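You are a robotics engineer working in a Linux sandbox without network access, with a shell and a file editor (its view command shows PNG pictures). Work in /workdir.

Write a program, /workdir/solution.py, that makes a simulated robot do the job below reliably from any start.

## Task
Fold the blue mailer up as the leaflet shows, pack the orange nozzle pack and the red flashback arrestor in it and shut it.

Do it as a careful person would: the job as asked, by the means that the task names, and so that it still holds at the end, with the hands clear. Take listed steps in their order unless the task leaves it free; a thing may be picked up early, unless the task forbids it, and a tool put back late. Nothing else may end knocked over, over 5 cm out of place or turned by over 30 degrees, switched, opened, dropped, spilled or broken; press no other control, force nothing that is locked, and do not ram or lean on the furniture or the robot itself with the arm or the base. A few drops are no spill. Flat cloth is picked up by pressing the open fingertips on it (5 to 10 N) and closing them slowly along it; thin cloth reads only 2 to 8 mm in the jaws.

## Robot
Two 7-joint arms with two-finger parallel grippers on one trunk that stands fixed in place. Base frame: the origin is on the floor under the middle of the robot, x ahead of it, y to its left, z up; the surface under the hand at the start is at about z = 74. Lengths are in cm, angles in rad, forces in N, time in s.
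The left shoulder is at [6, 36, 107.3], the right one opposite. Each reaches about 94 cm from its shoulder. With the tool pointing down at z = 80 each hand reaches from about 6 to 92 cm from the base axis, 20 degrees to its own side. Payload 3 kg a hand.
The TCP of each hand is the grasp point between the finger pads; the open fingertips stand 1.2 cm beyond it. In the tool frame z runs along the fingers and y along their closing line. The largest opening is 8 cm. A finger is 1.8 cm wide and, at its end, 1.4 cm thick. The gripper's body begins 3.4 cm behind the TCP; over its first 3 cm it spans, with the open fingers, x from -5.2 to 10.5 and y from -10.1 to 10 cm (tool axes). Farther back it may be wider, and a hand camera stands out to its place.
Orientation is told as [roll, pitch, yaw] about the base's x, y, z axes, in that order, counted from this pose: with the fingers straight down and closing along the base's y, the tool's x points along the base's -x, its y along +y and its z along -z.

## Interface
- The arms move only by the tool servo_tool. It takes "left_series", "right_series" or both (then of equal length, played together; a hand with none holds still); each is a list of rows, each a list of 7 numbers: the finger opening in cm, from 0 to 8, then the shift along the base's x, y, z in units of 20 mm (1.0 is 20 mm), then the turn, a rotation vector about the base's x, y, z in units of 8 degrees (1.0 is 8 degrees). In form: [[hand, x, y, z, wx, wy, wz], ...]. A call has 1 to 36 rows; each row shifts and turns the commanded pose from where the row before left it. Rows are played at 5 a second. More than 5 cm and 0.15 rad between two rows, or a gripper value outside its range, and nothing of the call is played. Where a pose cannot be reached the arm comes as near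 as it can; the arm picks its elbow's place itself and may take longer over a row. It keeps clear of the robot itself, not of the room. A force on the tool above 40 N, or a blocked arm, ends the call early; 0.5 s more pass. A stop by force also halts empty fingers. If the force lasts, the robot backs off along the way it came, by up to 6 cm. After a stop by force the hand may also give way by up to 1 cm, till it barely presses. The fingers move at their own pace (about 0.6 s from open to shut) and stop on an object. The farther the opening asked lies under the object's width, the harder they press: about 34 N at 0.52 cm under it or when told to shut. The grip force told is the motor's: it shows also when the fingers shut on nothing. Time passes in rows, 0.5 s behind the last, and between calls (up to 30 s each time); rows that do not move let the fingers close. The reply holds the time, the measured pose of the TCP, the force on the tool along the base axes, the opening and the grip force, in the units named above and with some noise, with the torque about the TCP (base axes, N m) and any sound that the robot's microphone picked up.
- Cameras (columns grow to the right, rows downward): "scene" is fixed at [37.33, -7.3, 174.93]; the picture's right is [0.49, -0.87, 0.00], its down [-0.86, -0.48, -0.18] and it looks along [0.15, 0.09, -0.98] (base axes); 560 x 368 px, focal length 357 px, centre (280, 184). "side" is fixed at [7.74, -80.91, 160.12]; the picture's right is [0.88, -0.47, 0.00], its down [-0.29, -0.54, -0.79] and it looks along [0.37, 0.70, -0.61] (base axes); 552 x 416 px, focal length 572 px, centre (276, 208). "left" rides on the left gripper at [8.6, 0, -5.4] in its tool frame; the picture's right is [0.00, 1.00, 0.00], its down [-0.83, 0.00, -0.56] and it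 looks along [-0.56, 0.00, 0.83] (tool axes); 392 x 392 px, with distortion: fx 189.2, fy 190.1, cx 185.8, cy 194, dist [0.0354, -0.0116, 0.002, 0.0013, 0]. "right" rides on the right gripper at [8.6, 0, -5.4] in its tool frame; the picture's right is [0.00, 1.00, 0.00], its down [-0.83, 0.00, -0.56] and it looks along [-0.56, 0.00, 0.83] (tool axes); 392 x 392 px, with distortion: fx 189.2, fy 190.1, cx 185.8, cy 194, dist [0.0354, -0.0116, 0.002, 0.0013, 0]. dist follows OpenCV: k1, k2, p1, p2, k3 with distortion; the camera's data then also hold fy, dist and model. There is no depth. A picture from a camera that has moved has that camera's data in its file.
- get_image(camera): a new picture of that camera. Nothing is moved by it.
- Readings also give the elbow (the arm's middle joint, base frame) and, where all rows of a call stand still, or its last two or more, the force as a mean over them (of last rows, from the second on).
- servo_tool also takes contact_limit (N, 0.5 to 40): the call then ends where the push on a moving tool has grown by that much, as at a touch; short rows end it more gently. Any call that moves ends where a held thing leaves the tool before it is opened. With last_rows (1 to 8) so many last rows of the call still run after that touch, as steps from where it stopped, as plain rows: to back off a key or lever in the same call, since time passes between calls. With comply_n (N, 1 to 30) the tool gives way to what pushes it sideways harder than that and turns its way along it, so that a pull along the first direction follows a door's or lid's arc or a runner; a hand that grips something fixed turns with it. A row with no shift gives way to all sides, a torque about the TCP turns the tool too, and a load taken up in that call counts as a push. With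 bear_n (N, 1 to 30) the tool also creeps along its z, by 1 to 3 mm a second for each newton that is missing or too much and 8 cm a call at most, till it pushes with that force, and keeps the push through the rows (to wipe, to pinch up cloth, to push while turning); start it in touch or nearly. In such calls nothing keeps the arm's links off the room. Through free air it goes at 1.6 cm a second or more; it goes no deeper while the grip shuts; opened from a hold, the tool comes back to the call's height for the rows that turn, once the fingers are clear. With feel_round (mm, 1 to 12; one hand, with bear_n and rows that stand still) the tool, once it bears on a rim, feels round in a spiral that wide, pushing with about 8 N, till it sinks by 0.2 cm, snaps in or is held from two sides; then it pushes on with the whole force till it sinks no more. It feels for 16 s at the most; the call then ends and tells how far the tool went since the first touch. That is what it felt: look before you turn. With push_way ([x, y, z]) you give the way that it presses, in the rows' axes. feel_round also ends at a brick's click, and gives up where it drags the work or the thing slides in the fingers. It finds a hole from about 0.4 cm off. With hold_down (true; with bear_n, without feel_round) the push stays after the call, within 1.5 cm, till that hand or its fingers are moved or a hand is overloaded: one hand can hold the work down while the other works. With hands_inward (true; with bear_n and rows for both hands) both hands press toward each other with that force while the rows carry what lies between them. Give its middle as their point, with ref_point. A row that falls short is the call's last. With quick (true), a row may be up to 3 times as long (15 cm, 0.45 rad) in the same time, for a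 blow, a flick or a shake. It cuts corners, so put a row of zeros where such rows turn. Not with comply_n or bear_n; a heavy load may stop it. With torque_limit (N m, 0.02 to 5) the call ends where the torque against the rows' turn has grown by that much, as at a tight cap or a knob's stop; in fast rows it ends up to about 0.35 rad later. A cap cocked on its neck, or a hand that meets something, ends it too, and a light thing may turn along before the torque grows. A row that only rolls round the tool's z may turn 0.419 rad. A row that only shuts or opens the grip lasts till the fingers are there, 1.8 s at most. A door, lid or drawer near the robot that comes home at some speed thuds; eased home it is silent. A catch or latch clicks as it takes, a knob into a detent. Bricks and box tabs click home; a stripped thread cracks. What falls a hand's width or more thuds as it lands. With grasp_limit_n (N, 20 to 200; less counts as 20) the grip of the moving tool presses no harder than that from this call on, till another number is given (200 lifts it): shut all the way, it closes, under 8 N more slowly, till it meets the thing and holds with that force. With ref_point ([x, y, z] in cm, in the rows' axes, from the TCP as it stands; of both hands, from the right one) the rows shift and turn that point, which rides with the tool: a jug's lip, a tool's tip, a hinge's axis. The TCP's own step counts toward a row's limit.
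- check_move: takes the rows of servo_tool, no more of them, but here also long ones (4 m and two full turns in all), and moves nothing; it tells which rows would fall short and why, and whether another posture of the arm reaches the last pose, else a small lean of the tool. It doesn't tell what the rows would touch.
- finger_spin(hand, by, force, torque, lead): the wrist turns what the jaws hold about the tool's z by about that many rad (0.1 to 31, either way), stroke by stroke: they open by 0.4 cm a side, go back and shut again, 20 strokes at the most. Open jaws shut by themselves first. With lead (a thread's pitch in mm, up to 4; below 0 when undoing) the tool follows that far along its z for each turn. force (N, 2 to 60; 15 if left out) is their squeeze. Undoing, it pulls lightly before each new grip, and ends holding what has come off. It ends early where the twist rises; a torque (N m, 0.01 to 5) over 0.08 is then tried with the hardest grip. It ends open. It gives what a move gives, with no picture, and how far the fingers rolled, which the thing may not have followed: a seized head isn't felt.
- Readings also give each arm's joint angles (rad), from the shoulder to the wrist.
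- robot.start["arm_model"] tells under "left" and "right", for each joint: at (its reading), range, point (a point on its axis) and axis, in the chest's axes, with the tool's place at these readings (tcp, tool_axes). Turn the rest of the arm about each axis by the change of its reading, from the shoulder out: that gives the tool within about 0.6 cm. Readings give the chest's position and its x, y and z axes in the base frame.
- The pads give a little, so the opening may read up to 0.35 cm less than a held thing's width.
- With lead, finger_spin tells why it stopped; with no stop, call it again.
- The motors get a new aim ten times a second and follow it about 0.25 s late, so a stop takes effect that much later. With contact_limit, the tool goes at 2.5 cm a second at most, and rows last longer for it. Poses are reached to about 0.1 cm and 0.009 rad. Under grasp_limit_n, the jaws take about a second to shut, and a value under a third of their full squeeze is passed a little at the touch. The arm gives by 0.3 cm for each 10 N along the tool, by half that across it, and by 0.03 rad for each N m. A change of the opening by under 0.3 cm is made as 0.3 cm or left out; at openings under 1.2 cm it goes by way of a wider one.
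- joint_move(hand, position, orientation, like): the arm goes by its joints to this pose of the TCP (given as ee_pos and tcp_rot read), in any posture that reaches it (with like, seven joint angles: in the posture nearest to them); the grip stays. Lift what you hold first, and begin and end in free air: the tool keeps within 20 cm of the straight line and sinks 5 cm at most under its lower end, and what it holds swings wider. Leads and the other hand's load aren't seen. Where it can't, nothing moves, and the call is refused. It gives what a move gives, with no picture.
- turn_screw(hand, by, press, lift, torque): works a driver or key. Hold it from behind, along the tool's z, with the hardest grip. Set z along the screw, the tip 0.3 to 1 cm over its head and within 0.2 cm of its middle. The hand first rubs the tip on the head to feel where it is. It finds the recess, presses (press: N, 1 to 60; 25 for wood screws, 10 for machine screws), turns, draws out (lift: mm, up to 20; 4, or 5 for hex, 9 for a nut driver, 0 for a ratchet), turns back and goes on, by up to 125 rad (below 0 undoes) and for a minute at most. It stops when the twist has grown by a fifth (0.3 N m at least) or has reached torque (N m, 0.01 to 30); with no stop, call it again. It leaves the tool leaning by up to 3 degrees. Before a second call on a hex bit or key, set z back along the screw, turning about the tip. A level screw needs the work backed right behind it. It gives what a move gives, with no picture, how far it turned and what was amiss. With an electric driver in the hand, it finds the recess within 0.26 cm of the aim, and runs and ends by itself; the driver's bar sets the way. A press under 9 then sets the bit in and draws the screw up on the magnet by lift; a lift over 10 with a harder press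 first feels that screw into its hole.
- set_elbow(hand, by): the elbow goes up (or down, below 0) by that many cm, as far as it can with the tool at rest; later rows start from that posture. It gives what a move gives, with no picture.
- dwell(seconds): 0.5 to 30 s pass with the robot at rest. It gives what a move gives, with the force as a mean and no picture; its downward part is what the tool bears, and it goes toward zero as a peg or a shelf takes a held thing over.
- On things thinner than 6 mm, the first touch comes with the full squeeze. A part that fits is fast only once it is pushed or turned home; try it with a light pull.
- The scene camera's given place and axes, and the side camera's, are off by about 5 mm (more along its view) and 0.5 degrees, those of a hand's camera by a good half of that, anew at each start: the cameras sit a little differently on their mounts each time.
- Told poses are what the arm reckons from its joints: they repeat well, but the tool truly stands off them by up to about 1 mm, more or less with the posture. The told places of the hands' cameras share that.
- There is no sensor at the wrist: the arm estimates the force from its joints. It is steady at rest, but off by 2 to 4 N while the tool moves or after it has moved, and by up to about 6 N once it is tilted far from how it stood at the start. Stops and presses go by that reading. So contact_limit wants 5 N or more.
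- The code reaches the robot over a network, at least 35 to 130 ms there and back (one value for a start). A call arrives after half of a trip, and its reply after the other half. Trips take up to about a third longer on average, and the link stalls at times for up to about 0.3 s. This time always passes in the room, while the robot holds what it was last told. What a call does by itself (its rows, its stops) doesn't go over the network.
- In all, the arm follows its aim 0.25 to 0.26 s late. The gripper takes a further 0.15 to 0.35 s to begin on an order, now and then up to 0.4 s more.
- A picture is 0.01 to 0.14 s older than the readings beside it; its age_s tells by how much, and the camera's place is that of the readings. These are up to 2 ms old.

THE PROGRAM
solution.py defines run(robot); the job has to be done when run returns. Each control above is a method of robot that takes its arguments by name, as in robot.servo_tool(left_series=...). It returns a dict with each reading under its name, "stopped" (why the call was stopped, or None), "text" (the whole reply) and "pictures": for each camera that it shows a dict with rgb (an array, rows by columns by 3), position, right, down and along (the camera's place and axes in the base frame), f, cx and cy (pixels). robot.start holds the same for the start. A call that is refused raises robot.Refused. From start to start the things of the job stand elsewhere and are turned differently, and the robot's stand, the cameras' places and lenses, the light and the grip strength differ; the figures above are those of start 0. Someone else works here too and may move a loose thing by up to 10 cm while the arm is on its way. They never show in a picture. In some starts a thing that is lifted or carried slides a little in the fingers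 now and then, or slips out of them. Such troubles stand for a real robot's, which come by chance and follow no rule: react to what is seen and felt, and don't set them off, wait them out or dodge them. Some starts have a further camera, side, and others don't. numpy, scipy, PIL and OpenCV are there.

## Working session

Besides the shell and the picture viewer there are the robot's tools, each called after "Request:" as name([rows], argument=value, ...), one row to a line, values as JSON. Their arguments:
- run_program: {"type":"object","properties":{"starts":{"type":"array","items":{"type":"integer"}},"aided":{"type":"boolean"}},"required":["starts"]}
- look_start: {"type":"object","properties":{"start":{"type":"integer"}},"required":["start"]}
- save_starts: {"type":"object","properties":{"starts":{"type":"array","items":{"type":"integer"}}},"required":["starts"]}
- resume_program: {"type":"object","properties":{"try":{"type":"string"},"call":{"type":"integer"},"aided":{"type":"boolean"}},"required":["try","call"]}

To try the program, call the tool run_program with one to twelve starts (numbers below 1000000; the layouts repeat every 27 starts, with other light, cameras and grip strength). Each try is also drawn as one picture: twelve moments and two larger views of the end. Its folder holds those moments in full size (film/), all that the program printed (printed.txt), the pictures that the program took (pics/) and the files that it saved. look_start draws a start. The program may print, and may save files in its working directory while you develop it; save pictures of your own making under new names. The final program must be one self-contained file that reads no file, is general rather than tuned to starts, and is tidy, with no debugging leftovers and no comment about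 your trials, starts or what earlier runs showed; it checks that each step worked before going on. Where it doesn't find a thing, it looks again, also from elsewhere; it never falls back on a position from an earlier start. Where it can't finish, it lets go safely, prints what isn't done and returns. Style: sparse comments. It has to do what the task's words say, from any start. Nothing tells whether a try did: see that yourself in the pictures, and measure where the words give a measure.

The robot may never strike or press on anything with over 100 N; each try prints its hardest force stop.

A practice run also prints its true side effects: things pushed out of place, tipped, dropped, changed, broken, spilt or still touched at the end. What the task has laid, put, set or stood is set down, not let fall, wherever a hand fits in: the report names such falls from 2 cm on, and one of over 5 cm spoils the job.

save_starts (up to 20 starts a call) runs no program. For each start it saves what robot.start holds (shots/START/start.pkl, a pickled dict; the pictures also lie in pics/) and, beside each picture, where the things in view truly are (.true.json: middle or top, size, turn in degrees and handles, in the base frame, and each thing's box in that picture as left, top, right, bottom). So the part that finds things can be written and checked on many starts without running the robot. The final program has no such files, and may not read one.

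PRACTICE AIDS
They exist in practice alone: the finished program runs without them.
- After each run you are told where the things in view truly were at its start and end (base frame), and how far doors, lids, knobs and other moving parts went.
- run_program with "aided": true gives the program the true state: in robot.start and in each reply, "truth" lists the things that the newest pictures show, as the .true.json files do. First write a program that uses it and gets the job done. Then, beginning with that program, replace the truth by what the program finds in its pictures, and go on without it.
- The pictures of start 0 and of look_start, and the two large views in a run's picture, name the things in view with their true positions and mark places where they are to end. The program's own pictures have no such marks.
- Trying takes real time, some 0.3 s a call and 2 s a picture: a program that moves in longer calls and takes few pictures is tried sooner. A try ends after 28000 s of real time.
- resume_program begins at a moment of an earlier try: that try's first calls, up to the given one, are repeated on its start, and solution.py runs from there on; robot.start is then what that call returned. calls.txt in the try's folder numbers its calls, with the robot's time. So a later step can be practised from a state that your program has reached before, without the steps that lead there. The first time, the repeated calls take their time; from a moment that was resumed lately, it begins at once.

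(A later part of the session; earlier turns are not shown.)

```bash
cd /workdir; cat dev/job.py
```

```text
WALL, HALF_X, HALF_Y, PIVOT = 6.3, 6.15, 9.8, 0.15
LID, LID_Y, TUCK = 11.9, 8.7, 5.7
LID_HINGE = vec(HALF_X, 0, PIVOT + WALL)


SW = {1: 0.3, -1: 0.3}
TW = [60, 80, 52]
BK = [30, 65, 6, 3]


class Job:
    def __init__(self, robot):
        self.rig = Rig(robot)
        self.ang = {}

    def park(self, *sides):
        """Takes the hands up to where their cameras overlook the mailer, with the elbows turned out."""
        rig = self.rig
        places = {s: (vec(58, rig.origin[1] + 22 * s, 101), upright(s, 10, -15)) for s in sides or SIDES}
        rig.move({s: (*rig.local(place), 8) for s, place in places.items()}, step=4)
        for s, place in places.items():
            rig.settle(s, *place, [SW[s] * s, 0.5, -SW[s] * s, 2.0, 0, 1.0, 0])

    def hover(self, s, x, y, R, z=0.3, opening=8, above=12):
        """Brings the fingertips just over the place where they are to hold the card down."""
        p = vec(x, y, z + 0.5) - tip(R, opening, vec(0, 0, -1))
        self.rig.move({s: [(p + vec(0, 0, above), R, opening), (p,)]}, step=4, rest=1)
        self.rig.trim(s)
        self.spot = p

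    def press(self, s):
        self.rig.move({s: (self.spot - vec(0, 0, 1.1),)}, step=0.3, rest=1)

    def lift_off(self, s, by=12):
        p = self.rig.target(s)[0]
        self.rig.move({s: [(p + vec(0, 0, 1.5),), (p + vec(0, 0, by),)]}, step=3)

    def land(self, s, p):
        """Brings the fingertip to just over the table."""
        rig = self.rig
        rig.move({s: (p + vec(0, 0, 0.6),)}, step=1, rest=1)
        rig.trim(s)
        for height in (0.25, 0.09):
            rig.move({s: (p + vec(0, 0, height),)}, step=0.08, rest=1)
            self.mark('height %.2f' % (rig.pose(s)[0][2] - p[2]))
            rig.trim(s)
        return 0.07

    def prime_back_wall(self):
        """Lifts the lid by the rear edge of its left wing, so that a finger fits under it."""
        rig = self.rig
        R = turn('z', 25) @ sideways(LEFT, 35)
        corner = tip(R, 0, vec(-0.95, -0.3, -1))
        def at(a, push, lift=0.0):
            r = 17.0 - push
            return vec(HALF_X + r * cos(a), 10.4, lift + r * sin(a) + PIVOT * sin(a)) - corner, R, 0
        rig.move({LEFT: [(at(0, -1, 14)[0] + vec(-4, 6, 0), R, 0), at(0, -1, 3)]}, step=4)
        dz = self.land(LEFT, at(0, -0.7)[0])
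        rig.move({LEFT: at(0, 0.6, dz)}, step=0.2)
        self.mark('B push')
        rig.move({LEFT: [at(a, 0.6, dz) for a in steps(2, 56, 4)]}, step=1.2)
        self.mark('B 56')
        rig.move({LEFT: [at(a, 0.6, dz) for a in steps(52, 40, 4)] + [at(36, -1.2), (at(36, -1.5)[0] + vec(0, 9, 3),)]}, step=1.5)
        self.mark('B rest')
        self.park(LEFT)
        self.snap('primed')

    def wing_pose(self, s, wall, lid, tilt=0.0):
        """Hand on the lid's wing, for these angles of the back wall to the floor, and of lid and floor to the table."""
        along = lambda a: vec(cos(a), 0, sin(a))
        p = vec(-HALF_X, 12.6 * s, PIVOT) + 2 * HALF_X * along(tilt) + WALL * along(wall + tilt) + 7.3 * along(lid)
        return p, turn('y', 90 - lid) @ sideways(s, 55)

    def crease_back_wall(self, goal=164):
        rig = self.rig
        R = turn('y', 20) @ sideways(LEFT, 50)
        rig.move({LEFT: [(vec(16.5, 21, 9), R, 8), (vec(16.8, 18, 3.6),)]})
        rig.move({LEFT: (vec(16.8, 14.6, 3.6),)}, step=0.5)
        self.mark('B under')
        path = []
        for a in steps(20, 68, 6):
            outside = vec(0, np.interp(a, (26, 60), (2, 0)), 0)
            path.append((self.wing_pose(LEFT, a - 3, a + 3)[0] + outside, R, np.interp(a, (20, 68), (8, 1.5))))
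        rig.move({LEFT: path}, step=0.8)
        self.mark('B scoop')
        rig.move({LEFT: (None, None, 0)}, rest=3)
        self.mark('B grip')
        lid = lambda b: min(b + 6, 95)
        rig.move({LEFT: [self.wing_pose(LEFT, b, lid(b)) for b in steps(65, 135, 6)]}, step=1.2)
        self.mark('B 135')
        rig.move({LEFT: self.wing_pose(LEFT, goal, 95)}, step=0.3, rest=1)
        self.mark('B over')
        rig.wait(8)
        rig.move({LEFT: [self.wing_pose(LEFT, b, np.interp(b, (83, goal), (60, 95))) for b in steps(goal, 83, 6)]}, step=1.2)
        self.mark('B back')

    def prime_front_wall(self):
        """Holds the front wall flat and tilts the floor up by the lid, which sets the crease between them."""
        rig = self.rig
        self.lift_off(RIGHT, 2)
        self.hover(RIGHT, -8.6, -2, upright(back=22), above=1.5)
        self.press(RIGHT)
        self.mark('F held')
        at = lambda a: self.wing_pose(LEFT, 83, min(60 + a, 80), a)
        rig.move({LEFT: [at(a) for a in steps(0, 62, 5)]}, step=1.5, rest=3)
        self.mark('F tilt')
        rig.wait(4)
        rig.move({LEFT: [at(a) for a in steps(62, 32, 5)]}, step=1.5)
        self.lift_off(RIGHT, 4)
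        rig.move({LEFT: [at(a) for a in steps(32, 0, 5)]}, step=1.0)
        self.mark('F down')
        self.lift_off(RIGHT, 8)
        rig.move({LEFT: (None, None, 3)}, rest=3)
        p, R = rig.target(LEFT)
        rig.move({LEFT: (p - 7 * R[:, 2],)})
        self.mark('B free')

    def calibrate(self):
        rig = self.rig
        self.park()
        self.look('cal0')
        rig.move({s: (vec(6, 24 * s, 27), sideways(-s, -5), 8) for s in SIDES}, step=4, rest=1)
        self.look('cal1')
        self.park()

    def back_wall(self):
        self.look()
        self.hover(RIGHT, -4.2, 0, upright(back=22))
        self.press(RIGHT)
        self.prime_back_wall()
        self.crease_back_wall()
        self.prime_front_wall()
        self.park()
        self.mark('parked')

    def front_wall(self, goal=150):
        rig = self.rig
        self.look()
        self.hover(LEFT, 0.8, 14.0, upright(back=-5))
        self.press(LEFT)
        R = turn('y', -25) @ sideways(RIGHT, 40)
        def at(a, r=5.0):
            inward = vec(sin(a), 0, cos(a))
            return vec(-HALF_X - r * cos(a), -5.5, PIVOT + r * sin(a)) - 0.15 * inward - tip(R, 0, vec(1, 0, -0.6)), R, 0
        p = at(13, 7)[0]
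        rig.move({RIGHT: [(p + vec(1, 0, 11), R, 0), (p + vec(0, 0, 4),), (p,)]}, step=3, rest=1)
        rig.trim(RIGHT)
        self.mark('F under')
        rig.move({RIGHT: [at(a, np.interp(a, (16, 30, 60), (5.6, 5.4, 5.0))) for a in steps(16, 70, 8)]}, step=0.5)
        self.mark('F 70')
        rig.move({RIGHT: [at(a) for a in steps(78, 134, 8)]}, step=1)
        self.mark('F 134')
        rig.move({RIGHT: at(goal)}, step=0.3, rest=1)
        self.mark('F over')
        rig.wait(8)
        rig.move({RIGHT: [at(a) for a in steps(goal, 70, 8)] + [(at(70)[0] + vec(-1, -3, 6),)]}, step=1.2)
        self.mark('F free')
        self.lift_off(LEFT)
        self.park()
        self.mark('parked')

    def ear_pose(self, s, end, a):
        """One finger behind the front (end -1) or back (end 1) ear of side s at its angle a; from 90 on, the other backs the wall."""
        R = sideways(s, np.interp(a, (-20, 40), (66, 60)))
        r = np.interp(a, (0, 20, 90, 130), (5.75, 4.4, 3.8, 3.0))
        wall = HALF_X + np.interp(a, (90, 150), (0.4 if end < 0 else 0.2, 0.1))
        face = wall - r * sin(a) + 0.15 * cos(a)
        pad = face + 1.43 * np.interp(a, (80, 110), (1, 0))
        backing = wall + np.interp(a, (90, 150), (0.9, 0.15))
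        opening = np.interp(a, (50, 80), (0, 1)) * max(backing - pad, 0)
        y = 9.5 + r * cos(a) + 0.15 * sin(a) - np.interp(a, (0, 20), (1.1, 0))
        return vec(end * (pad + opening / 2), s * (y + 1.51), np.interp(a, (-20, 40), (3.7, 3.3))), R, opening

    def ear(self, s, end, goal=165):
        rig = self.rig
        at = lambda a: self.ear_pose(s, end, a)
        first = -46 if end > 0 else -10
        p, R, _ = at(first)
        p = p + vec(end, 0, 0)
        rig.move({s: [(p + vec(0, 7 * s, 8), R, 0), (p + vec(0, 3.5 * s, 1.5),), (p,)]}, step=3, rest=1)
        rig.trim(s)
        self.mark('E behind')
        rig.move({s: [at(a) for a in steps(first, goal, 10)]}, step=0.6, rest=2)
        self.mark('E over')
        rig.wait(3)
        rig.move({s: [at(a) for a in steps(goal, 80, 10)] + [(at(80)[0] + vec(0, 3 * s, 0),), (at(80)[0] + vec(0, 8 * s, 2.5),)]}, step=1)
        self.mark('E free')

    def ears(self, s):
        self.look()
        self.hover(-s, 0, -s * 19, sideways(-s, 30))
        self.press(-s)
        self.ear(s, -1)
        self.ear(s, 1)
        self.lift_off(-s)
        self.park()
        self.mark('parked')

    @staticmethod
    def on_side(outer, curl, along, off=0.15):
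        """(y, z) of a point `off` under the inner wall, for the outer wall's angle and the inner wall's angle to it."""
        u = lambda a: vec(cos(a), sin(a))
        return vec(HALF_Y, PIVOT) + WALL * u(outer) + 0.7 * u(outer + curl / 2) + along * u(outer + curl) + off * u(outer + curl - 90)

    @staticmethod
    def inner_finger(s, point, out=0.0, opening=0.0, pad=0.0):
        """Pose that puts the inner fingertip's back edge (pad 0) or its pad's edge (pad 1) at `point` of side s."""
        R = upright(s, out)
        return vec(0, s * point[0], point[1]) - R @ vec(0, -s * (opening / 2 + 1.43 * (1 - pad)), 1.22), R, opening

    def pinch_front(self, s):
        """Holds the mailer by the top of its front wall."""
        rig = self.rig
        R, p = sideways(s, 44), vec(-HALF_X - 0.15, 5.3 * s, 6.1)
        rig.move({s: [(p + vec(-0.5, 5 * s, 12), R, 4.5), (p + vec(-0.5, 0, 3),)]}, step=4, rest=1)
        rig.trim(s)
        rig.move({s: [(p + vec(-0.5, 0, 0),), (p, None, 2.5)]}, step=0.8)
        rig.move({s: (None, None, 0)}, rest=4)
        self.mark('pinched %.2f' % rig.width(s))

    def let_go(self, s):
        self.rig.move({s: (None, None, 3)}, rest=4)
        self.lift_off(s)

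    def roll_side(self, s):
        """The other hand tips the mailer, so that a finger fits under side s; this then raises it and rolls it over the ears."""
        rig = self.rig
        rho = 3.0
        at = lambda o, c, along, out: self.inner_finger(s, self.on_side(o, c, along), out)
        held, edge = rig.target(-s), vec(0, -s * HALF_Y, 0)
        tipped = lambda a: (edge + turn('x', s * a) @ (held[0] - edge), turn('x', s * a) @ held[1])
        p, R, _ = self.inner_finger(s, (24.3, 4.0), 30)
        rig.move({s: [(p + vec(0, 0, 12), R, 0), (p + vec(0, 0, 1),), (p,)]}, step=4)
        rig.trim(s)
        rig.move({-s: tipped(12)}, swing=2, rest=1)
        self.mark('S tipped')
        rig.move({s: self.inner_finger(s, (21.5, 4.0), 30)}, step=0.5)
        self.mark('S under')
        rising = lambda o: at(o, 0.4 * o - 3, np.interp(o, (8, 40), (5.5, rho)), 33)
        rig.move({s: [rising(o) for o in (21, 24, 27, 30)], -s: [tipped(a) for a in (9, 6, 3, 0)]}, step=0.5)
        self.mark('S level')
        rig.move({s: [rising(o) for o in steps(36, 48, 6)]}, step=0.6)
        self.mark('S 48')
        rig.move({s: [at(o, np.interp(o, (48, 80, 92), (16, 20, 50)), rho, 33) for o in steps(54, 92, 6)]}, step=0.8)
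        self.mark('S 90')
        def backed(c):
            out = np.interp(c, (90, 170), (33, 0))
            point = self.on_side(92, c, rho)
            return self.inner_finger(s, point, out, (HALF_Y + np.interp(c, (50, 90), (1.0, 0.1)) - point[0]) / cos(out), 1)
        rig.move({s: [backed(c) for c in steps(60, 137, 7)]}, step=0.4)
        self.mark('S 137')
        def astride(opening, out):
            R = upright(s, out)
            return vec(0, s * (HALF_Y + 0.17), 2.9) - R @ vec(0, s * opening / 2, 1.22), R, opening
        rig.move({s: [astride(3.6, 5), astride(2.8, 0), astride(2.3, 0)]}, step=0.3, rest=1)
        self.mark('S 160')
        # The tabs drag on the floor; rocking the pinch lifts them along to their slots.
        rig.move({s: [astride(1.95, 4), astride(1.6, 8), astride(1.25, 12)]}, step=0.3, swing=2, rest=2)
        self.mark('S rock')
        rig.move({s: (None, None, 0)}, rest=3)
        for _ in range(3):
            rig.move({s: astride(1, 0)[:2]}, swing=2, rest=2)
            self.mark('S pinch %.2f' % rig.width(s))
            if rig.width(s) < 1.1:
                break
            rig.move({s: astride(1.25, 12)[:2]}, swing=2, rest=2)
        rig.move({s: (None, None, 3)}, rest=4)
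        rig.move({s: [(vec(0, s * 9.4, 9),), (vec(0, s * 9.4, 9), None, 0)]}, rest=3)
        rig.trim(s)
        rig.move({s: [(vec(0, s * 9.3, 8.2),), (vec(0, s * 9.3, 7.05),)]}, step=0.2, rest=2)
        self.mark('S pressed')
        self.lift_off(s)

    def side(self, s):
        self.look()
        self.pinch_front(-s)
        self.roll_side(s)
        self.let_go(-s)
        self.park()
        self.mark('parked')

    @staticmethod
    def on_lid(lid, p, R=None, opening=None):
        """Carries a pose that is given for an upright lid over to a lid at this angle to the table."""
        Q = turn('y', 90 - lid)
        return LID_HINGE + Q @ (p - LID_HINGE), None if R is None else Q @ R, opening

    def wing_grip(self, s, lid, a=0.0, back=0.0, opening=None):
        Q, hinge = turn('z', s * a), vec(HALF_X, s * LID_Y, 13.0)
        R = Q @ sideways(-s, -TW[0])
        return self.on_lid(lid, hinge + Q @ vec(0, 3.9 * s, 0) - back * R[:, 2], R, opening)

    def tuck_grip(self, s, lid, a=0.0, back=0.0, opening=None):
        Q = turn('y', -a)
        R = Q @ sideways(s, 62)
        return self.on_lid(lid, LID_HINGE + vec(0, 6.2 * s, LID) + Q @ vec(0, 0, 4.2) - back * R[:, 2], R, opening)

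    @staticmethod
    def sweep(a):
        """A fingertip behind a flap at angle a, the other backing the lid: TCP behind the lid, beyond the crease, opening."""
        r = np.interp(a, (20, 90, 130), (4.4, 3.8, 3.0))
        pad = -r * sin(a) + 0.15 * cos(a) + 1.43 * np.interp(a, (80, 110), (1, 0))
        opening = np.interp(a, (50, 80), (0, 1)) * max(np.interp(a, (80, 120), (0.5, 0.15)) - pad, 0)
        return pad + opening / 2, r * cos(a) + 0.15 * sin(a) + 1.36, opening

    def wing_sweep(self, s, lid, a):
        behind, beyond, opening = self.sweep(a)
        return self.on_lid(lid, vec(HALF_X + behind, s * (LID_Y + beyond), 13.6), sideways(-s, -80), opening)

    def grip(self, s, pose, opening=5):
        rig = self.rig
        p, R, _ = pose(back=6)
        rig.move({s: [(p + vec(0, 3 * s, 4), R, opening), (p,)]}, step=4, rest=1)
        rig.trim(s)
        rig.move({s: pose()}, step=1.5)
        rig.move({s: (None, None, 0)}, rest=4)
        self.mark('grip %.2f' % rig.width(s))

    def fold_tuck(self, s, lid, goal=108):
        rig = self.rig
        self.grip(s, lambda **k: self.tuck_grip(s, lid, **k), 4)
        rig.move({s: [self.tuck_grip(s, lid, a) for a in steps(0, goal, 6)]}, step=1.2, rest=1)
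        self.mark('T over')
        rig.wait(3)
        rig.move({s: [self.tuck_grip(s, lid, a) for a in steps(goal, 60, 7)]})
        rig.move({s: (None, None, 3)}, rest=3)
        rig.move({s: [self.tuck_grip(s, lid, 60, 6), self.tuck_grip(s, lid, 20, 10)]})
        self.mark('T free')

    def fold_wing(self, s, lid, goal=84):
        """Twists the gripped wing to set its crease, then squeezes it flat on the lid, and keeps that hold."""
        rig = self.rig
        rig.move({s: [self.wing_grip(s, lid, a) for a in steps(0, goal, 6)]}, step=1.2, rest=1)
        self.mark('W twisted')
        rig.wait(3)
        rig.move({s: [self.wing_grip(s, lid, a) for a in steps(goal, 45, 7)]})
        rig.move({s: (None, None, 3)}, rest=3)
        p, R, _ = self.wing_sweep(s, lid, 15)
        rig.move({s: [self.wing_grip(s, lid, 45, 5.5), (p + vec(-1, 5 * s, 0), R, 0), (p + vec(0, 3 * s, 0),), (p,)]}, rest=1)
        rig.trim(s)
        self.mark('W behind')
        rig.move({s: [self.wing_sweep(s, lid, a) for a in steps(15, 160, 10)]}, step=0.6, rest=2)
        self.mark('W over')
        rig.move({s: (self.wing_sweep(s, lid, 172)[0], None, 0)}, rest=4)
        self.mark('W shut %.2f' % rig.width(s))

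    def free_wing(self, s, lid):
        p, R, _ = self.wing_sweep(s, 90, 172)
        path = [(vec(HALF_X + 0.15 + 0.06 * g - g / 2, p[1], p[2]), R, g) for g in steps(1.4, 7.4, 0.6)]
        self.rig.move({s: [self.on_lid(lid, *w) for w in path + [(path[-1][0] + vec(0, 7 * s, 0),)]]}, step=1)
        self.mark('W free')

    def flaps(self):
        rig = self.rig
        self.look()
        lid = 89 + self.ang['Lid']
        self.grip(RIGHT, lambda **k: self.wing_grip(RIGHT, lid, **k))
        self.fold_tuck(LEFT, lid)
        self.grip(LEFT, lambda **k: self.wing_grip(LEFT, lid, **k), 4)
        self.fold_wing(LEFT, lid)
        self.fold_wing(RIGHT, lid)
        rig.move({s: [self.wing_sweep(s, a, 172)[:2] for a in steps(lid, 116, 6)] for s in SIDES}, step=1, rest=2)
        self.mark('L over')
        rig.wait(3)
        rig.move({s: [self.wing_sweep(s, a, 172)[:2] for a in steps(116, 92, 6)] for s in SIDES}, step=1)
        for s in SIDES:
            self.free_wing(s, 92)
        self.park()
        self.mark('parked')

    def pack(self, name, s, width):
        rig = self.rig
        p, yaw = self.find(name)
        for height in (12, 5):
            R = turn('z', yaw) @ upright()
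            rig.move({s: (p + vec(0, 0, height), R, 8)}, step=4, rest=1)
            p, yaw = self.find(name, s)
        R = turn('z', yaw) @ upright()
        rig.move({s: (p + vec(0, 0, 5), R)}, rest=1)
        rig.trim(s)
        rig.move({s: (p + vec(0, 0, 1.6),)}, step=1)
        rig.move({s: (None, None, 0)}, rest=6, grasp_limit_n=30)
        self.mark('took %.2f' % rig.width(s))
        R, spot = upright(s, -13), vec(0.4, 3.5 * s, 2.45)
        rig.move({s: [(p + vec(0, 0, 11),), (vec(-0.5, 23 * s, 12), upright()), (spot + vec(0, 0, 7.5), R)]}, step=2, rest=1)
        rig.trim(s)
        rig.move({s: (spot,)}, step=1, rest=1)
        self.mark('down %.2f' % rig.width(s))
        rig.move({s: (None, None, width + 1)}, rest=4, grasp_limit_n=200)
        rig.move({s: (spot + vec(0, 0, 10),)})
        self.park(s)
        self.mark('parked')

    def items(self):
        self.look()
        self.pack('orange nozzle pack', LEFT, 4.2)
        self.pack('red flashback arrestor', RIGHT, 2.2)

    @staticmethod
    def lid_point(lid, along, tuck=0.0, down=0.0):
        """Point on the outer face of the lid, or `down` its tuck flap."""
        u = lambda a: vec(cos(a), 0, sin(a))
        return LID_HINGE + along * u(lid) + down * u(lid + tuck) + 0.15 * u(lid + tuck - 90)

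    def astride_lid(self, s, lid, opening, tilt=None):
        """The rear fingertip on the lid, the front one before the tuck flap."""
        tilt = max(152 - lid, -8) if tilt is None else tilt
        R = turn('y', tilt) @ sideways(s, 15)
        return self.lid_point(lid, 5.8) + vec(0, -BK[3] * s, 0) - vec(cos(tilt), 0, -sin(tilt)) * opening / 2 - R @ vec(-0.9, 0, 1.22), R, opening

    def lower_lid(self, s=LEFT):
        rig = self.rig
        self.look()
        R = upright(s, 0, -5)
        at = lambda a: (self.lid_point(a, np.interp(a, (90, 150), (10.8, 9))) - R @ vec(0.9, 0, 1.22), R, 0)
        p = at(72)[0]
        rig.move({s: [(p + vec(1.5, 6 * s, 10), R, 0), (p + vec(1.5, 0, 5),), (p,)]}, step=3, rest=1)
        rig.trim(s)
        self.mark('L behind')
        for a, b in ((78, 100), (100, 120), (120, 140), (140, 160)):
            rig.move({s: [at(a) for a in steps(a, b, 5)]}, step=0.8)
            self.mark('L %d' % b)
        rig.wait(4)
        rig.move({s: [at(a) for a in steps(160, 110, 6)]}, step=1)
        self.lift_off(s, 8)
        self.park()
        self.mark('parked')

    def back_up(self, s):
        """Sets a fingertip behind the back wall, so that the mailer cannot slide away."""
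        rig = self.rig
        R = turn('z', -s * BK[0]) @ sideways(s, BK[1])
        p = vec(HALF_X + 0.2, BK[2] * s, 4.8) - tip(R, 0, vec(-1, 0, 0))
        rig.move({s: [(p + vec(1.5, 12 * s, 10), R, 0), (p + vec(1.5, 4 * s, 1),), (p + vec(1, 0, 0),)]}, step=3, rest=1)
        rig.trim(s)
        rig.move({s: (p,)}, step=0.3)
        self.mark('backed')

    def shut(self, s=LEFT):
        rig = self.rig
        self.look()
        self.back_up(-s)
        at = lambda a, opening=8, tilt=None: self.astride_lid(s, a, opening, tilt)
        p, R, _ = at(122, 8, 26)
        rig.move({s: [(p - 9 * R[:, 2] + vec(-4, 5 * s, 0), R, 8), (p - 3 * R[:, 2],)]}, step=3, rest=1)
        rig.trim(s)
        self.mark('L behind')
        rig.move({s: [at(a, 8, 26) for a in steps(122, 145, 4)] + [at(145, 8, a) for a in steps(26, 7, 3)]}, step=0.5)
        self.mark('L astride')
        rig.move({s: [at(145, g) for g in steps(7.65, 5.55, 0.35)]}, rest=3)
        self.mark('T folded')
        rig.move({s: [at(a, 5.55) for a in steps(145, 160, 2)]}, rest=1)
        self.mark('T in')
        rig.move({s: [at(160, g) for g in steps(5.9, 8, 0.35)]}, rest=2)
        self.mark('T let go')
        rig.move({s: [at(a) for a in steps(160, 183, 2)]}, rest=3)
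        self.mark('L down')
        print(rig.reading['left_wrist_force'])
        self.lift_off(s, 8)
        p = rig.target(-s)[0]
        rig.move({-s: [(p + vec(1.5, 0, 0),), (p + vec(1.5, -8 * s, 4),)]})
        self.park()
        self.mark('parked')
```

```bash
cd /workdir; cat dev/dbg.py; cat dev/geo.py; cat dev/cam.py; cat dev/v.py; cat dev/mm
```

```text
import pickle,builtins
LOOKS=[]
def note(*a):
    if MOCK[0]: print(*a)
    else:
        with open('marks.txt','a') as f: print(*a,file=f)
MOCK=[0]
np.set_printoptions(precision=2, suppress=True, linewidth=200)
SH={'blue mailer front wall':'F','blue mailer back wall':'B','blue mailer lid':'Lid','blue mailer tuck flap':'T'}
for s_,c_ in (('left','l'),('right','r')):
    SH.update({f'blue mailer {s_} front ear':c_+'Fe',f'blue mailer {s_} back ear':c_+'Be',f'blue mailer {s_} outer wall':c_+'O',f'blue mailer {s_} wall top':c_+'T',f'blue mailer {s_} inner wall':c_+'I',f'blue mailer {s_} lid wing':c_+'W'})
class Spy:
    def __init__(s,robot,split=0):
        s.e={}; s.shown={}; s.w=''; s.r=robot; s.start=robot.start; s.Refused=robot.Refused; s.mock=type(robot).__name__=='Sim'; MOCK[0]=s.mock; s.log=[]; s.tag=''; s.tr={}; s.n=0; s.split=split; s.last=robot.start; s.O0=None; s.done=0; s.see(robot.start)
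    def see(s,r):
        s.cur={t['name']:t for t in r.get('truth',[])}; s.tr.update(s.cur)
        if 'left_ee_pos' not in r: return r
        s.last=r; m=s.tr.get('blue mailer')
        ex=[l for l in r.get('text','').split('\n') if l and not l.startswith(('left_','right_','clock','chest','left joints','right joints','stops so far'))]
        if ex and s.n and 'as was asked' not in ex[0]: note('  NOTE',' '.join(ex)[:160])
        if m and not s.mock:
            s.O0=s.O0 or m['centre']
            s.log.append(dict(tag='',t=r['clock'],q={h:np.array(r[h+'_joint angles']) for h in('left','right')},pose={h:(np.array(r[h+'_ee_pos']),Rotation.from_euler('xyz',r[h+'_tcp_rot']).as_matrix()@DOWN) for h in('left','right')},g={h:r[h+'_grip_width'] for h in('left','right')},floor=(turn('z',m['yaw']+90),np.array(m['centre'])),ang=s.ang(),O0=s.O0,truth=s.cur))
        return r
    def ang(s): return {SH[k]:s.tr[k]['now'] for k in SH if k in s.tr}
    def __getattr__(s,name):
        def f(**k):
            s.n+=1; return s.see(getattr(s.r,name)(**k))
        return f
    def mark(s,rig,tag):
        log=s.r.log if s.mock else s.log
        for e in log[s.done:]: e['tag']=tag
        s.done=len(log); m=s.tr.get('blue mailer'); o=f"[{s.n}] {tag}"
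        for x in SIDES:
            e=rig.pose(x)[0]-rig.target(x)[0]
            if np.abs(e).max()>.1 and np.abs(e-s.e.get(x,0)).max()>.07: o+=f" {HAND[x][0]}e"+','.join('%.2f'%v for v in e)
            s.e[x]=e
        ch={k:a for k,a in s.ang().items() if abs(a-s.shown.get(k,0))>1.5 or (tag=='parked' and abs(a)>1.5)}; s.shown.update(ch)
        o+=' '+' '.join(f"{k}={a:.0f}"+('' if any(SH.get(n)==k for n in s.cur) else '?') for k,a in ch.items())
        w=' @%.1f,%.1f,%.1f y%.0f'%(*(np.array(m['centre'])-[0,0,74.15]),m['yaw']+90)+(f" t{m['tilt']}" if m['tilt'] else '')
        if w!=s.w: o+=w
        s.w=w
        if tag.startswith(('took','down','parked')):
            for n in('orange nozzle pack','red flashback arrestor'):
                if n in s.cur and abs(s.cur[n]['centre'][1]-m['centre'][1])<10: o+=' %s %s y%.0f t%s'%(n[:3],np.array(s.cur[n]['centre'])-m['centre'],s.cur[n]['yaw'],s.cur[n]['tilt'])
        note(o+(' || '+s.r.report() if s.mock else ''))
def snap(job,tag,cams=('left','right','scene')):
    spy=job.rig.robot
    if spy.mock: return
    pics={}; seen={}
    for c in cams: pics[c]=spy.get_image(camera=c)['pictures'][c]; seen.update(spy.cur)
    LOOKS.append(dict(tag=tag,pics=pics,seen=seen,truth=dict(spy.tr),reading={k:v for k,v in spy.last.items() if k not in('pictures','truth')}))
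def truth_look(job,tag=''):
    spy=job.rig.robot
    if tag!='no': snap(job,tag or job.stage)
    m=spy.tr['blue mailer']; job.rig.origin=vec(*m['centre'][:2],TABLE); job.rig.axes=turn('z',m['yaw']+90); job.ang.update(spy.ang())
def truth_find(job,name,s=None):
    spy=job.rig.robot
    if s: snap(job,name,(HAND[s],))
    t=spy.tr[name]; p,R=job.rig.local((vec(*t['centre'][:2],TABLE),turn('z',t['yaw']))); return p,(np.arctan2(R[1,0],R[0,0])/DEG+90)%180-90
def expect(job,**k):
    spy=job.rig.robot
    for n,v in k.items():
        if any(SH.get(x)==n for x in spy.cur) and spy.ang()[n]<v: raise Trouble('expected %s>%s'%(n,v))
def debug(robot,stages):
    spy=Spy(robot); Job.mark=lambda j,t:spy.mark(j.rig,t); Job.look=truth_look; Job.expect=expect; Job.find=truth_find
    job=Job(spy); job.look('no'); Job.snap=snap
    try:
        for st in stages:
            job.stage=st
            eval('job.'+st) if '(' in st else getattr(job,st)()
            note('== done',st,'calls',spy.n)
            if spy.mock: robot.dump(f'/workdir/viz/{st.split("(")[0]}.state')
    except Trouble as e:
        job.mark('TROUBLE'); print('TROUBLE',str(e)[:150])
    finally:
        if not spy.mock: snap(job,'end'); pickle.dump(LOOKS,open('looks.pkl','wb')); print(job.stage,' '.join('%s=%.0f'%x for x in spy.ang().items()))
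        pickle.dump(robot.log if spy.mock else spy.log,open('/workdir/viz/mock.pkl' if spy.mock else 'log.pkl','wb'))
"""Convex-part model of arms and mailer, distances (MuJoCo as a geometry engine) and a small renderer."""
import numpy as np, cv2, mujoco
from scipy.spatial import ConvexHull
from scipy.spatial.transform import Rotation as Rot
from kin import fk, M, ik
D=np.pi/180
def box(x,y,z): return np.array([[a,b,c] for a in x for b in y for c in z],float)
def cyl(a,b,r,r2=None,n=12):
    a=np.array(a,float);b=np.array(b,float);d=(b-a)/np.linalg.norm(b-a);u=np.cross(d,[.3,.5,.81]);u/=np.linalg.norm(u);v=np.cross(d,u)
    c=np.array([np.cos(t)*u+np.sin(t)*v for t in np.arange(n)*2*np.pi/n]); return np.vstack([a+r*c,b+(r2 or r)*c])
cu,cv_=np.array([.83,0,.56]),np.array([.56,0,-.83])
HAND={'body':np.vstack([box((-1.3,1.3),(-9.5,9.5),[-3.45]),box((-1.9,1.9),(-6,6),[-3.45]),box((-1.8,1.8),(-10.1,10.1),[-4.4,-9]),box((-3.1,3.1),(-3,3),[-9,-10])]),
 'blk':box((-5.25,-2.4),(-1.7,1.7),(-4.6,-10)),
 'cam':np.array([np.array([8.55,y,-5.35])+a*cu+b*cv_ for y in(-1.5,1.5) for a in(-1.15,1.15) for b in (0,2.9)]),
 'rod':cyl((9.4,0,-6.7),(2,0,-10.5),0.6,n=6),
 'l7':cyl((0,0,-10),(0,0,-15.6),4.4),'wing':np.vstack([box((-4,4),[0],(-10.6,-14.8)),box((-2.7,2.7),[-8.9],(-11,-14.3))]),
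 'plug':box((-1,1),(2,9.5),(-9,-11.5))}
def finger(s): return {'tip':box((-.9,.9),(0,s*1.43),(-.65,1.22)),'shank':np.vstack([box((-.9,.9),(s*.7,s*1.43),[-.6]),box((-1,1),(s*1.3,s*2.65),(-2.3,-3.5))])}
def arm_parts(h):
    q=M[h]['at']; p,R,P,Ax,T=fk(h,q); w=P[4]; a6=Ax[5]*np.sign(Ax[5][1])*(1 if h=='right' else -1); z=R[:,2]
    d=Ax[4]*np.sign(Ax[4]@(w-P[3])); j7=p-20.7*z
    parts={'l6a':(5,cyl(p-15.6*z,p-28.8*z,4.4)),'l6b':(5,np.vstack([cyl(w-5.4*a6,w+3.6*a6,4.9),cyl(j7+3*z,j7-3*z,4.2)])),
      'l5w':(4,np.vstack([cyl(w+3.6*a6,w+10.5*a6,5.2),cyl(w+10.5*a6,w+13*a6,5.2,3.5)])),'l5f':(4,np.vstack([cyl(w+5.5*a6,w+11.5*a6,4),cyl(w-24*d+2*a6,w-22*d+2*a6,5)])),
      'l5u':(4,cyl(w-38*d,w-22*d,6)),'elb':(3,cyl(P[3]-9*Ax[3],P[3]+9*Ax[3],5.5)),'up':(2,cyl(P[1],P[2],6.5))}
    out={}
    for k,(i,V) in parts.items(): Ri,ti=T[i]; out[k]=(i,(V-ti)@Ri)
    return out
ARM={h:arm_parts(h) for h in M}
def slab(poly): return np.array([[x,y,z] for x,y in poly for z in(-.15,.15)])
def mir(poly,s): return [(x,s*y) for x,y in poly]
rectp=lambda x0,x1,y0,y1:[(x0,y0),(x1,y0),(x1,y1),(x0,y1)]
# name: parent, pivot, axis, outline
PAN={'floor':(None,None,None,rectp(-6.15,6.15,-9.8,9.8)),'F':('floor',(-6.15,0),(0,1),rectp(-12.45,-6.15,-9.5,9.5)),'B':('floor',(6.15,0),(0,-1),rectp(6.15,12.45,-9.5,9.5)),
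 'Lid':('B',(12.45,0),(0,-1),rectp(12.45,24.35,-8.7,8.7)),'T':('Lid',(24.35,0),(0,-1),[(24.35,-8.4),(28.5,-8.2),(30.05,-6.9),(30.05,6.9),(28.5,8.2),(24.35,8.4)])}
for c,s in (('l',1),('r',-1)):
    ear=[(6.45,9.5),(6.45,14.7),(6.9,15.25),(10.7,15.25),(12.15,12.6),(12.25,9.5)]
    PAN[c+'Fe']=('F',(0,s*9.5),(s,0),mir([(-x,y) for x,y in ear],s)); PAN[c+'Be']=('B',(0,s*9.5),(s,0),mir(ear,s))
    PAN[c+'O']=('floor',(0,s*9.8),(s,0),mir(rectp(-6.15,6.15,9.8,16.1),s)); PAN[c+'T']=(c+'O',(0,s*16.1),(s,0),mir(rectp(-5.8,5.8,16.1,16.8),s))
    PAN[c+'I']=(c+'T',(0,s*16.8),(s,0),mir([(-5.8,16.8),(5.8,16.8),(5.65,23),(-5.65,23)],s))
    PAN[c+'W']=('Lid',(0,s*8.7),(s,0),mir([(12.6,8.7),(13.1,10.2),(14.8,12.2),(17.4,14.1),(21.9,14.2),(23.7,8.7)],s))
def panel_frames(O,yaw,ang):
    out={'floor':(Rot.from_euler('z',yaw*D).as_matrix(),np.array([O[0],O[1],74.15]))}
    for k,(par,pv,ax,_) in PAN.items():
        if par is None: continue
        R,t=out[par]; Q=Rot.from_rotvec(np.r_[ax,0]*ang.get(k,0)*D).as_matrix(); pv=np.r_[pv,0]
        out[k]=(R@Q,t+R@(pv-Q@pv))
    return out
V={}
for h in M:
    for k,v in HAND.items(): V[h[0]+'.'+k]=v*[1,-1 if h=='left' and k in('wing','plug') else 1,1]
    for s,c in ((1,'+'),(-1,'-')):
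        for k,v in finger(s).items(): V[h[0]+'.'+k+c]=v
    for k,(i,v) in ARM[h].items(): V[h[0]+'.'+k]=v
for k in PAN: V[k]=slab(PAN[k][3])
V['table']=box((-18.3,52),(-60,60),(-4,-.15)); V['leaflet']=np.array([[34,y,-.15] for y in(-22,22)]+[[46,y,z] for y in(-22,22) for z in(-.15,27)])
V['zoneL']=box((0,15),(27,42),(0,1.9)); V['zoneR']=box((1,15),(-42,-24.5),(0,1.9))
V['plate']=box((-20,17),(-50,50),(70,74))
NAMES=list(V); IDX={k:i for i,k in enumerate(NAMES)}
xml='<mujoco><asset>'+''.join(f'<mesh name="m{i}" vertex="{" ".join("%.5f"%x for x in (V[k]/100).ravel())}"/>' for i,k in enumerate(NAMES))+'</asset><worldbody>'+''.join(f'<body mocap="true"><geom type="mesh" mesh="m{i}"/></body>' for i in range(len(NAMES)))+'</worldbody></mujoco>'
m=mujoco.MjModel.from_xml_string(xml); d=mujoco.MjData(m)
def frames(q,g,O,yaw,ang,O0=None):
    F=panel_frames(O,yaw,ang); O0=O if O0 is None else O0
    F['zoneL']=F['zoneR']=F['table']=F['leaflet']=(np.eye(3),np.array([O0[0],O0[1],74.15])); F['plate']=(np.eye(3),np.zeros(3))
    for h in q:
        p,R,P,Ax,T=fk(h,q[h])
        for k in HAND: F[h[0]+'.'+k]=(R,p)
        for s,c in ((1,'+'),(-1,'-')):
            for k in('tip','shank'): F[h[0]+'.'+k+c]=(R,p+R[:,1]*s*g[h]/2)
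        for k,(i,v) in ARM[h].items(): F[h[0]+'.'+k]=T[i]
    return F
CUR={}
from scipy.optimize import nnls
def exact(a,b):
    P=V[a]@CUR[a][0].T+CUR[a][1]; Q=V[b]@CUR[b][0].T+CUR[b][1]; c=P.mean(0); n=len(P); W=np.zeros((5,n+len(Q))); W[:3,:n]=(P-c).T; W[:3,n:]=-(Q-c).T; W[3,:n]=W[4,n:]=1e3
    return nnls(W,np.array([0,0,0,1e3,1e3]),maxiter=2000)[1]
def setf(F):
    CUR.update(F)
    for k,(R,t) in F.items():
        d.mocap_pos[IDX[k]]=t/100; mujoco.mju_mat2Quat(d.mocap_quat[IDX[k]],np.ascontiguousarray(R).ravel())
L=[k for k in NAMES if k[:2]=='l.']; Rr=[k for k in NAMES if k[:2]=='r.']; CARD=list(PAN)
def dists(As,Bs,mx=4):
    ia=[IDX[a] for a in As]; ib=[IDX[b] for b in Bs]
    gap=np.linalg.norm(d.geom_xpos[ia][:,None]-d.geom_xpos[ib][None],axis=2)-m.geom_rbound[ia][:,None]-m.geom_rbound[ib][None]
    out=[]
    for i,j in zip(*np.nonzero(gap<mx/100)):
        x=mujoco.mj_geomDistance(m,d,ia[i],ib[j],mx/100,None)*100
        if abs(x)<1e-3: x=exact(As[i],Bs[j])
        if x<mx-1e-6: out.append((round(x,2),As[i],Bs[j]))
    return sorted(out)
HULL={k:ConvexHull(v) for k,v in V.items()}
def render(F,eye,at,f=900,size=(520,440),skip=('plate',),cam=None,ortho=None):
    if cam is None:
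        eye=np.array(eye,float); al=at-eye; al/=np.linalg.norm(al); ri=np.cross(al,[0,0,1.]) if abs(al[2])<.999 else np.array([0,-1.,0]); ri/=np.linalg.norm(ri); dn=np.cross(al,ri); cx,cy=size[0]/2,size[1]/2
    else: eye,al,ri,dn,f,cx,cy=[cam[k] for k in('position','along','right','down','f','cx','cy')]; size=cam['rgb'].shape[1::-1]
    W,H=size; zb=np.zeros((H,W)); im=np.full((H,W,3),255,np.uint8); idb=np.zeros((H,W),int); C=np.array([ri,dn,al])
    for n,(k,(R,t)) in enumerate(F.items()):
        if k in skip or k[2:] in skip: continue
        X=(V[k]@R.T+t-eye)@C.T; col=np.array((200,130,60) if k in PAN else (120,160,200) if k=='table' else (170,230,170) if k[:2]=='l.' else (180,180,245) if k[:2]=='r.' else (220,220,220))
        if 'tip' in k: col=col*.55
        for tri,eq in zip(HULL[k].simplices,HULL[k].equations):
            nn=C@R@eq[:3]; P=X[tri]
            if nn@P[0]>0 or P[:,2].min()<1: continue
            u=P[:,:2]/P[:,2:]*f+[cx,cy]; x0,y0=np.maximum(np.floor(u.min(0)).astype(int),0); x1,y1=np.minimum(np.ceil(u.max(0)).astype(int)+1,[W,H])
            if x1<=x0 or y1<=y0: continue
            mk=np.zeros((y1-y0,x1-x0),np.uint8); cv2.fillConvexPoly(mk,np.round((u-[x0,y0])*16).astype(np.int32),1,shift=4)
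            yy,xx=np.nonzero(mk); yy+=y0; xx+=x0; iz=(nn[0]*(xx-cx)/f+nn[1]*(yy-cy)/f+nn[2])/(nn@P[0]); iz=np.clip(iz,1/P[:,2].max(),1/P[:,2].min()); ok=iz>zb[yy,xx]
            yy,xx=yy[ok],xx[ok]; zb[yy,xx]=iz[ok]; im[yy,xx]=col*(.6+.4*abs(nn@np.array([.3,.5,.81]))); idb[yy,xx]=n+1
    e=(idb!=np.roll(idb,1,0))|(idb!=np.roll(idb,1,1)); im[e]=40
    return im,e
import numpy as np, cv2, json, pickle
def load(f):
    p=json.load(open(f[:-4]+'.json')); p={k:(np.array(v) if isinstance(v,list) else v) for k,v in p.items()}
    p['rgb']=cv2.imread(f)[...,::-1]; return p
def proj(p,X):
    d=np.asarray(X,float)-p['position']; z=d@p['along']; x=d@p['right']/z; y=d@p['down']/z
    if 'dist' in p:
        k1,k2,p1,p2,k3=p['dist']; r2=np.minimum(x*x+y*y,3); f=1+k1*r2+k2*r2*r2+k3*r2**3
        x,y=x*f+2*p1*x*y+p2*(r2+2*x*x),y*f+p1*(r2+2*y*y)+2*p2*x*y
    u=np.stack([p['f']*x+p['cx'],p.get('fy',p['f'])*y+p['cy']],-1)
    u[z<=0]=-1e4
    return u
def rect(p,O,xr,yr,z,res):
    xs=np.arange(xr[1],xr[0],-res); ys=np.arange(yr[1],yr[0],-res)
    X,Y=np.meshgrid(xs,ys,indexing='ij'); P=np.stack([X+O[0],Y+O[1],np.full_like(X,z)],-1)
    u=proj(p,P).astype(np.float32)
    return cv2.remap(np.ascontiguousarray(p['rgb']),u[...,0],u[...,1],cv2.INTER_CUBIC)
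import sys,glob,cv2,numpy as np,os
# usage: v.py run pattern cols scale
run=sys.argv[1]; d=sorted(glob.glob(f'/workdir/runs/{run}*'))[-1] if run!='-' else sorted(glob.glob('/workdir/runs/*'))[-1]
fs=[]
for p in sys.argv[2].split(','): fs+=sorted(glob.glob(f'{d}/{p}.png' if '/' in p else f'{d}/pics/{p}.png'))
cols=int(sys.argv[3]); sc=float(sys.argv[4])
crop=[int(x) for x in sys.argv[5].split(',')] if len(sys.argv)>5 else None
ims=[]
for f in fs:
    im=cv2.imread(f)
    if crop: im=im[crop[1]:crop[3],crop[0]:crop[2]]
    im=cv2.resize(im,None,fx=sc,fy=sc,interpolation=cv2.INTER_CUBIC if sc>1 else cv2.INTER_AREA)
    if im.mean()<90: im=(255*(im/255.)**0.75).astype(np.uint8)
    cv2.putText(im,os.path.basename(f)[:-4],(4,14),0,0.5,(0,255,255),1); ims.append(im)
H=max(i.shape[0] for i in ims); W=max(i.shape[1] for i in ims)
rows=(len(ims)+cols-1)//cols; out=np.zeros((rows*H,cols*W,3),np.uint8)
for k,i in enumerate(ims): out[k//cols*H:k//cols*H+i.shape[0],k%cols*W:k%cols*W+i.shape[1]]=i
cv2.imwrite('/workdir/viz/a.png',out); print(d,len(fs),out.shape)
#!/bin/sh
cd /workdir; python3 dev/m.py "$@" | sed -E 's/ [lr]e-?0.0[0-9],-?0.0[0-9],0.[5-7][0-9]//; s/[lr].tip[+-]\|(floor|rI|lI)=([4-9]|10)( |$)//g' | cut -c1-220
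```

```bash
cd /workdir; cat runs/052_start33/marks.txt | cut -c1-200; ls runs/052_start33 runs/052_start33/film | head -50
```

```text
== done calibrate calls 13
[21] height 0.26 re0.12,0.05,0.61  @57.5,3.0,-0.1 y0
[22] height 0.03 
[23] B push le0.25,0.29,0.22 re0.03,0.11,0.61  @57.4,3.1,-0.1 y1
[24] B 56 le0.11,0.13,0.20 B=45 Lid=14 lW=8
[25] B rest le-0.15,-0.01,0.02 B=10 lW=1
[32] B under le0.01,-0.07,-0.17 Lid=-1
[33] B scoop re0.02,0.12,0.61 B=56 Lid=9 lW=7 @57.0,2.9,0.0 y1
[34] B grip B=59 Lid=10 lW=-1 @57.0,2.9,-0.1 y1
[35] B 135 le-0.22,-0.33,0.49 B=132 Lid=-38 lW=-3 @57.0,2.9,-0.1 y2
[36] B over B=159 Lid=-66 lBe=-72 rBe=-72
[38] B back le-0.21,-0.16,-0.17 re0.14,0.14,0.59 B=82 Lid=-24 lBe=-41 rBe=-42 @57.1,2.9,0.0 y1
[41] F held le-0.12,-0.12,-0.11 re0.07,0.00,0.59 lW=-1 @57.4,2.9,-0.1 y1
[42] F tilt le-0.00,-0.27,-0.06 re0.07,0.11,0.63 F=59 B=84 Lid=-61 @54.4,3.0,5.3 y2 t59
[46] F down le-0.11,-0.08,0.00 F=30 B=92 Lid=-32 rBe=-41? @58.6,3.0,0.0 y1
[49] B free le-0.09,-0.14,-0.22 B=90 @58.7,3.0,-0.1 y2
[52] parked F=30? B=90? Lid=-33? lBe=-40 rBe=-41
== done back_wall calls 52
[58] F under le0.09,-0.08,0.62  @58.7,2.9,-0.1 y1
[59] F 70 le0.22,-0.11,0.61 F=64 @59.1,2.9,0.0 y2
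[60] F 134 re0.10,0.07,0.30 F=126 @59.2,2.9,-0.1 y3
[61] F over re0.05,0.05,0.47 F=140 lFe=-9 rFe=-9
[63] F free F=83 lFe=-1 rFe=-1
[67] parked F=83? B=89? Lid=-33? lBe=-40 rBe=-41 @59.2,3.0,-0.1 y3
== done front_wall calls 67
[73] E behind re0.11,-0.04,0.60  @59.2,3.0,0.0 y3
[74] E over F=85 lFe=166 @59.4,3.0,0.0 y2
[76] E free lFe=96
[77] E behind 
[79] E over Lid=-36 lBe=168 @59.2,2.9,0.0 y3
[81] E free B=88? lBe=95 @59.1,3.0,0.0 y3
[85] parked F=85? B=88? Lid=-36? lFe=96 lBe=95 rBe=-41
== done ears(1) calls 85
[91] E behind le0.02,-0.02,0.60 F=80 B=85?
[92] E over F=86 rFe=168 @59.3,3.0,0.0 y3
[94] E free rFe=96
[95] E behind 
[97] E over B=88 rBe=164 @59.1,3.0,0.0 y3
[99] E free rBe=95
[103] parked F=85? B=88? Lid=-37? lFe=96 lBe=95 rFe=96 rBe=95 @59.0,3.0,0.0 y3
== done ears(-1) calls 103
[109] pinched 0.28 F=89 B=83 @58.9,2.9,0.0 y3
[111] S tipped rO=11 @58.9,2.7,1.9 y3 t11
[112] S under 
[113] S level re0.00,-0.20,0.08 lO=27 lT=11 lI=10 rO=1 @58.9,2.8,-0.1 y3
[114] S 48 re-0.00,-0.13,0.07 lO=43 lT=16
[115] S 90 le0.02,0.12,0.05 lFe=101 lO=91 lT=33 lI=12 @59.0,2.8,0.0 y2
[116] S 137 le0.03,-0.07,0.27 lFe=96 lT=88 lI=43 @59.0,2.9,-0.1 y2
[117] S 160 le-0.10,-0.05,0.10 B=86 lFe=92 lBe=90 lT=98 lI=62 @58.9,2.9,-0.1 y2
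[118] S rock le-0.12,-0.15,0.11 lFe=90 lO=89 lT=78 lI=91 @58.9,3.0,-0.1 y3
[120] S pinch 1.30 le-0.11,-0.11,0.36 lT=72 lI=100
  NOTE heard: click, click
[122] S pinch 0.92 le-0.07,0.04,0.20 lT=81 @59.0,3.0,-0.1 y3
[125] S pressed le-0.02,-0.16,0.79 B=88 lT=86 lI=93 @58.9,2.9,-0.1 y3
[131] parked F=90? B=88? Lid=-36? lFe=90 lBe=90 lO=90 lT=87 lI=93 rFe=96 rBe=95
== done side(1) calls 131
[137] pinched 0.28  @58.8,2.9,0.0 y3
[139] S tipped  @58.7,3.2,2.0 y3 t12
[140] S under 
[141] S level le0.08,0.13,0.06 rO=27 rT=11 rI=10 @58.8,3.0,0.0 y3
[142] S 48 rO=40 rT=22 @58.8,3.0,0.0 y4
[143] S 90 re0.03,-0.18,-0.09 rO=91 rT=35 @58.8,3.1,0.0 y4
[144] S 137 re0.01,-0.02,0.10 rT=99 rI=33 @58.8,2.9,-0.1 y3
[145] S 160 rFe=93 rBe=92 rI=61 @58.7,2.9,-0.1 y3
[146] S rock rFe=90 rBe=90 rT=76 rI=94 @58.7,2.8,0.0 y3
[148] S pinch 0.90 re0.02,-0.05,0.30 rT=69 rI=111 @58.8,2.9,0.0 y3
[151] S pressed re0.08,0.08,0.94  @58.8,3.0,-0.1 y3
[157] parked F=90? B=88? Lid=-36? lFe=90 lBe=90 lO=90 lT=86 lI=93 rFe=90 rBe=90 rO=90 rT=69 rI=109
== done side(-1) calls 157
[167] took 4.16 
[169] down 4.16  ora [0.1 3.7 1.7] y-177 t13
[173] parked F=90? B=88? Lid=-36? lFe=90 lBe=90 lO=90 lT=86 lI=93 rFe=90 rBe=90 rO=90 rT=69 rI=109 ora [0.1 3.8 1.1] y-177 t0
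[180] took 2.12  ora [0.1 3.8 1.1] y-177 t0
[182] down 2.12  ora [0.1 3.8 1.1] y-177 t0 red [ 0.7 -3.7  1.6] y3 t14
[186] parked F=90? B=88? Lid=-36? lFe=90 lBe=90 lO=90 lT=86 lI=93 rFe=90 rBe=90 rO=90 rT=69 rI=109 ora [0.1 3.8 1.1] y-177 t0 red [ 0.7 -4.   1.2] y3 t0
== done items calls 186
[192] grip 0.28  @58.7,3.0,0.0 y3
[195] grip 0.28 
[196] T over B=90 T=107 @58.8,2.9,-0.1 y4
[200] T free T=59 @58.8,2.8,0.0 y4
[203] grip 0.28  @58.8,2.9,0.0 y3
[204] W twisted le-0.03,-0.03,0.16 lW=83 rI=107 @58.8,2.8,0.0 y4
[208] W behind lW=45 @58.8,2.9,0.0 y3
[209] W over lW=159 @58.8,2.8,0.0 y3
[210] W shut 0.60 lW=172 @58.8,2.8,0.0 y4
[211] W twisted rW=84 @58.8,2.9,0.0 y3
[215] W behind rW=46 @58.9,2.7,0.0 y4
  NOTE stopped in row 26 (right hand): the held thing left the tool; the commanded pose is now the measured one
[218] W over le0.01,0.13,0.03 re0.09,-0.18,-0.03 rI=105 rW=161 @58.8,3.0,0.0 y4
[219] W shut 0.60 rW=172 @58.8,3.0,0.0 y3
[220] L over re0.09,-0.23,0.03 Lid=24
[223] W free Lid=1 lW=104 rT=53 rI=63 @59.0,3.4,0.0 y1
[224] W free rO=43 rW=106 @58.5,3.9,-0.1 y0
[227] parked F=90? B=90? T=59 lFe=90 lBe=90 lO=90 lT=86 lI=93 lW=103 rFe=90? rBe=90? rO=43 rT=54 rI=64 rW=106 ora [-0.1  3.9  1.1] y-179 t0 red [-0.1 -3.9  1.2] y0 t0
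== done flaps calls 227
[231] L behind B=88
[232] L 100 B=90 Lid=10 rW=104
[233] L 120 Lid=28
[234] L 140 Lid=47 @58.4,3.9,0.0 y0
[235] L 160 Lid=68 @58.3,3.9,-0.1 y0
[241] parked F=90? B=91? Lid=40? T=59 lFe=90 lBe=90 lO=90 lT=86 lI=93 lW=103 rFe=90 rBe=90? rO=40 rT=53 rI=62 rW=103 @58.3,4.0,-0.1 y0 ora [-0.1  3.8  1.1] y-179 t0 red [-0.1 -4.   1.2] y0 t0
== done lower_lid calls 241
[246] backed rO=36 rT=56 @57.3,6.1,-0.1 y0
[247] L behind rO=40
[248] L astride le-0.04,0.02,0.18 Lid=62 T=71 @57.4,6.1,-0.1 y1
[249] T folded le-0.20,0.05,0.20 re0.21,-0.20,0.08 B=84 Lid=67 T=100 @58.5,6.2,0.0 y-2
[250] T in le-0.22,0.03,0.11 Lid=81 rO=37 rT=60 rW=107 @58.6,6.2,-0.1 y-2
[251] T let go le0.07,-0.05,0.10 B=88 Lid=78 T=98 rW=103 @58.5,6.5,-0.1 y-2
[252] L down le0.04,-0.01,0.24 B=90 Lid=91 T=89
[257] parked F=90? B=90? Lid=91 T=89? lFe=90 lBe=90 lO=90 lT=86 lI=93 lW=103 rFe=90? rBe=90 rO=40 rT=56 rI=62 rW=103 ora [0.1 3.6 1.1] y178 t0 red [-0.4 -4.1  1.2] y-2 t0
== done shut calls 257
runs/052_start33:
calls.txt
film
film.png
log.pkl
looks.pkl
marks.txt
pics
printed.txt
solution.py

runs/052_start33/film:
00_0s.png
01_26s.png
02_58s.png
03_86s.png
04_123s.png
05_182s.png
06_251s.png
07_330s.png
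08_416s.png
09_488s.png
10_553s.png
11_588s.png
```

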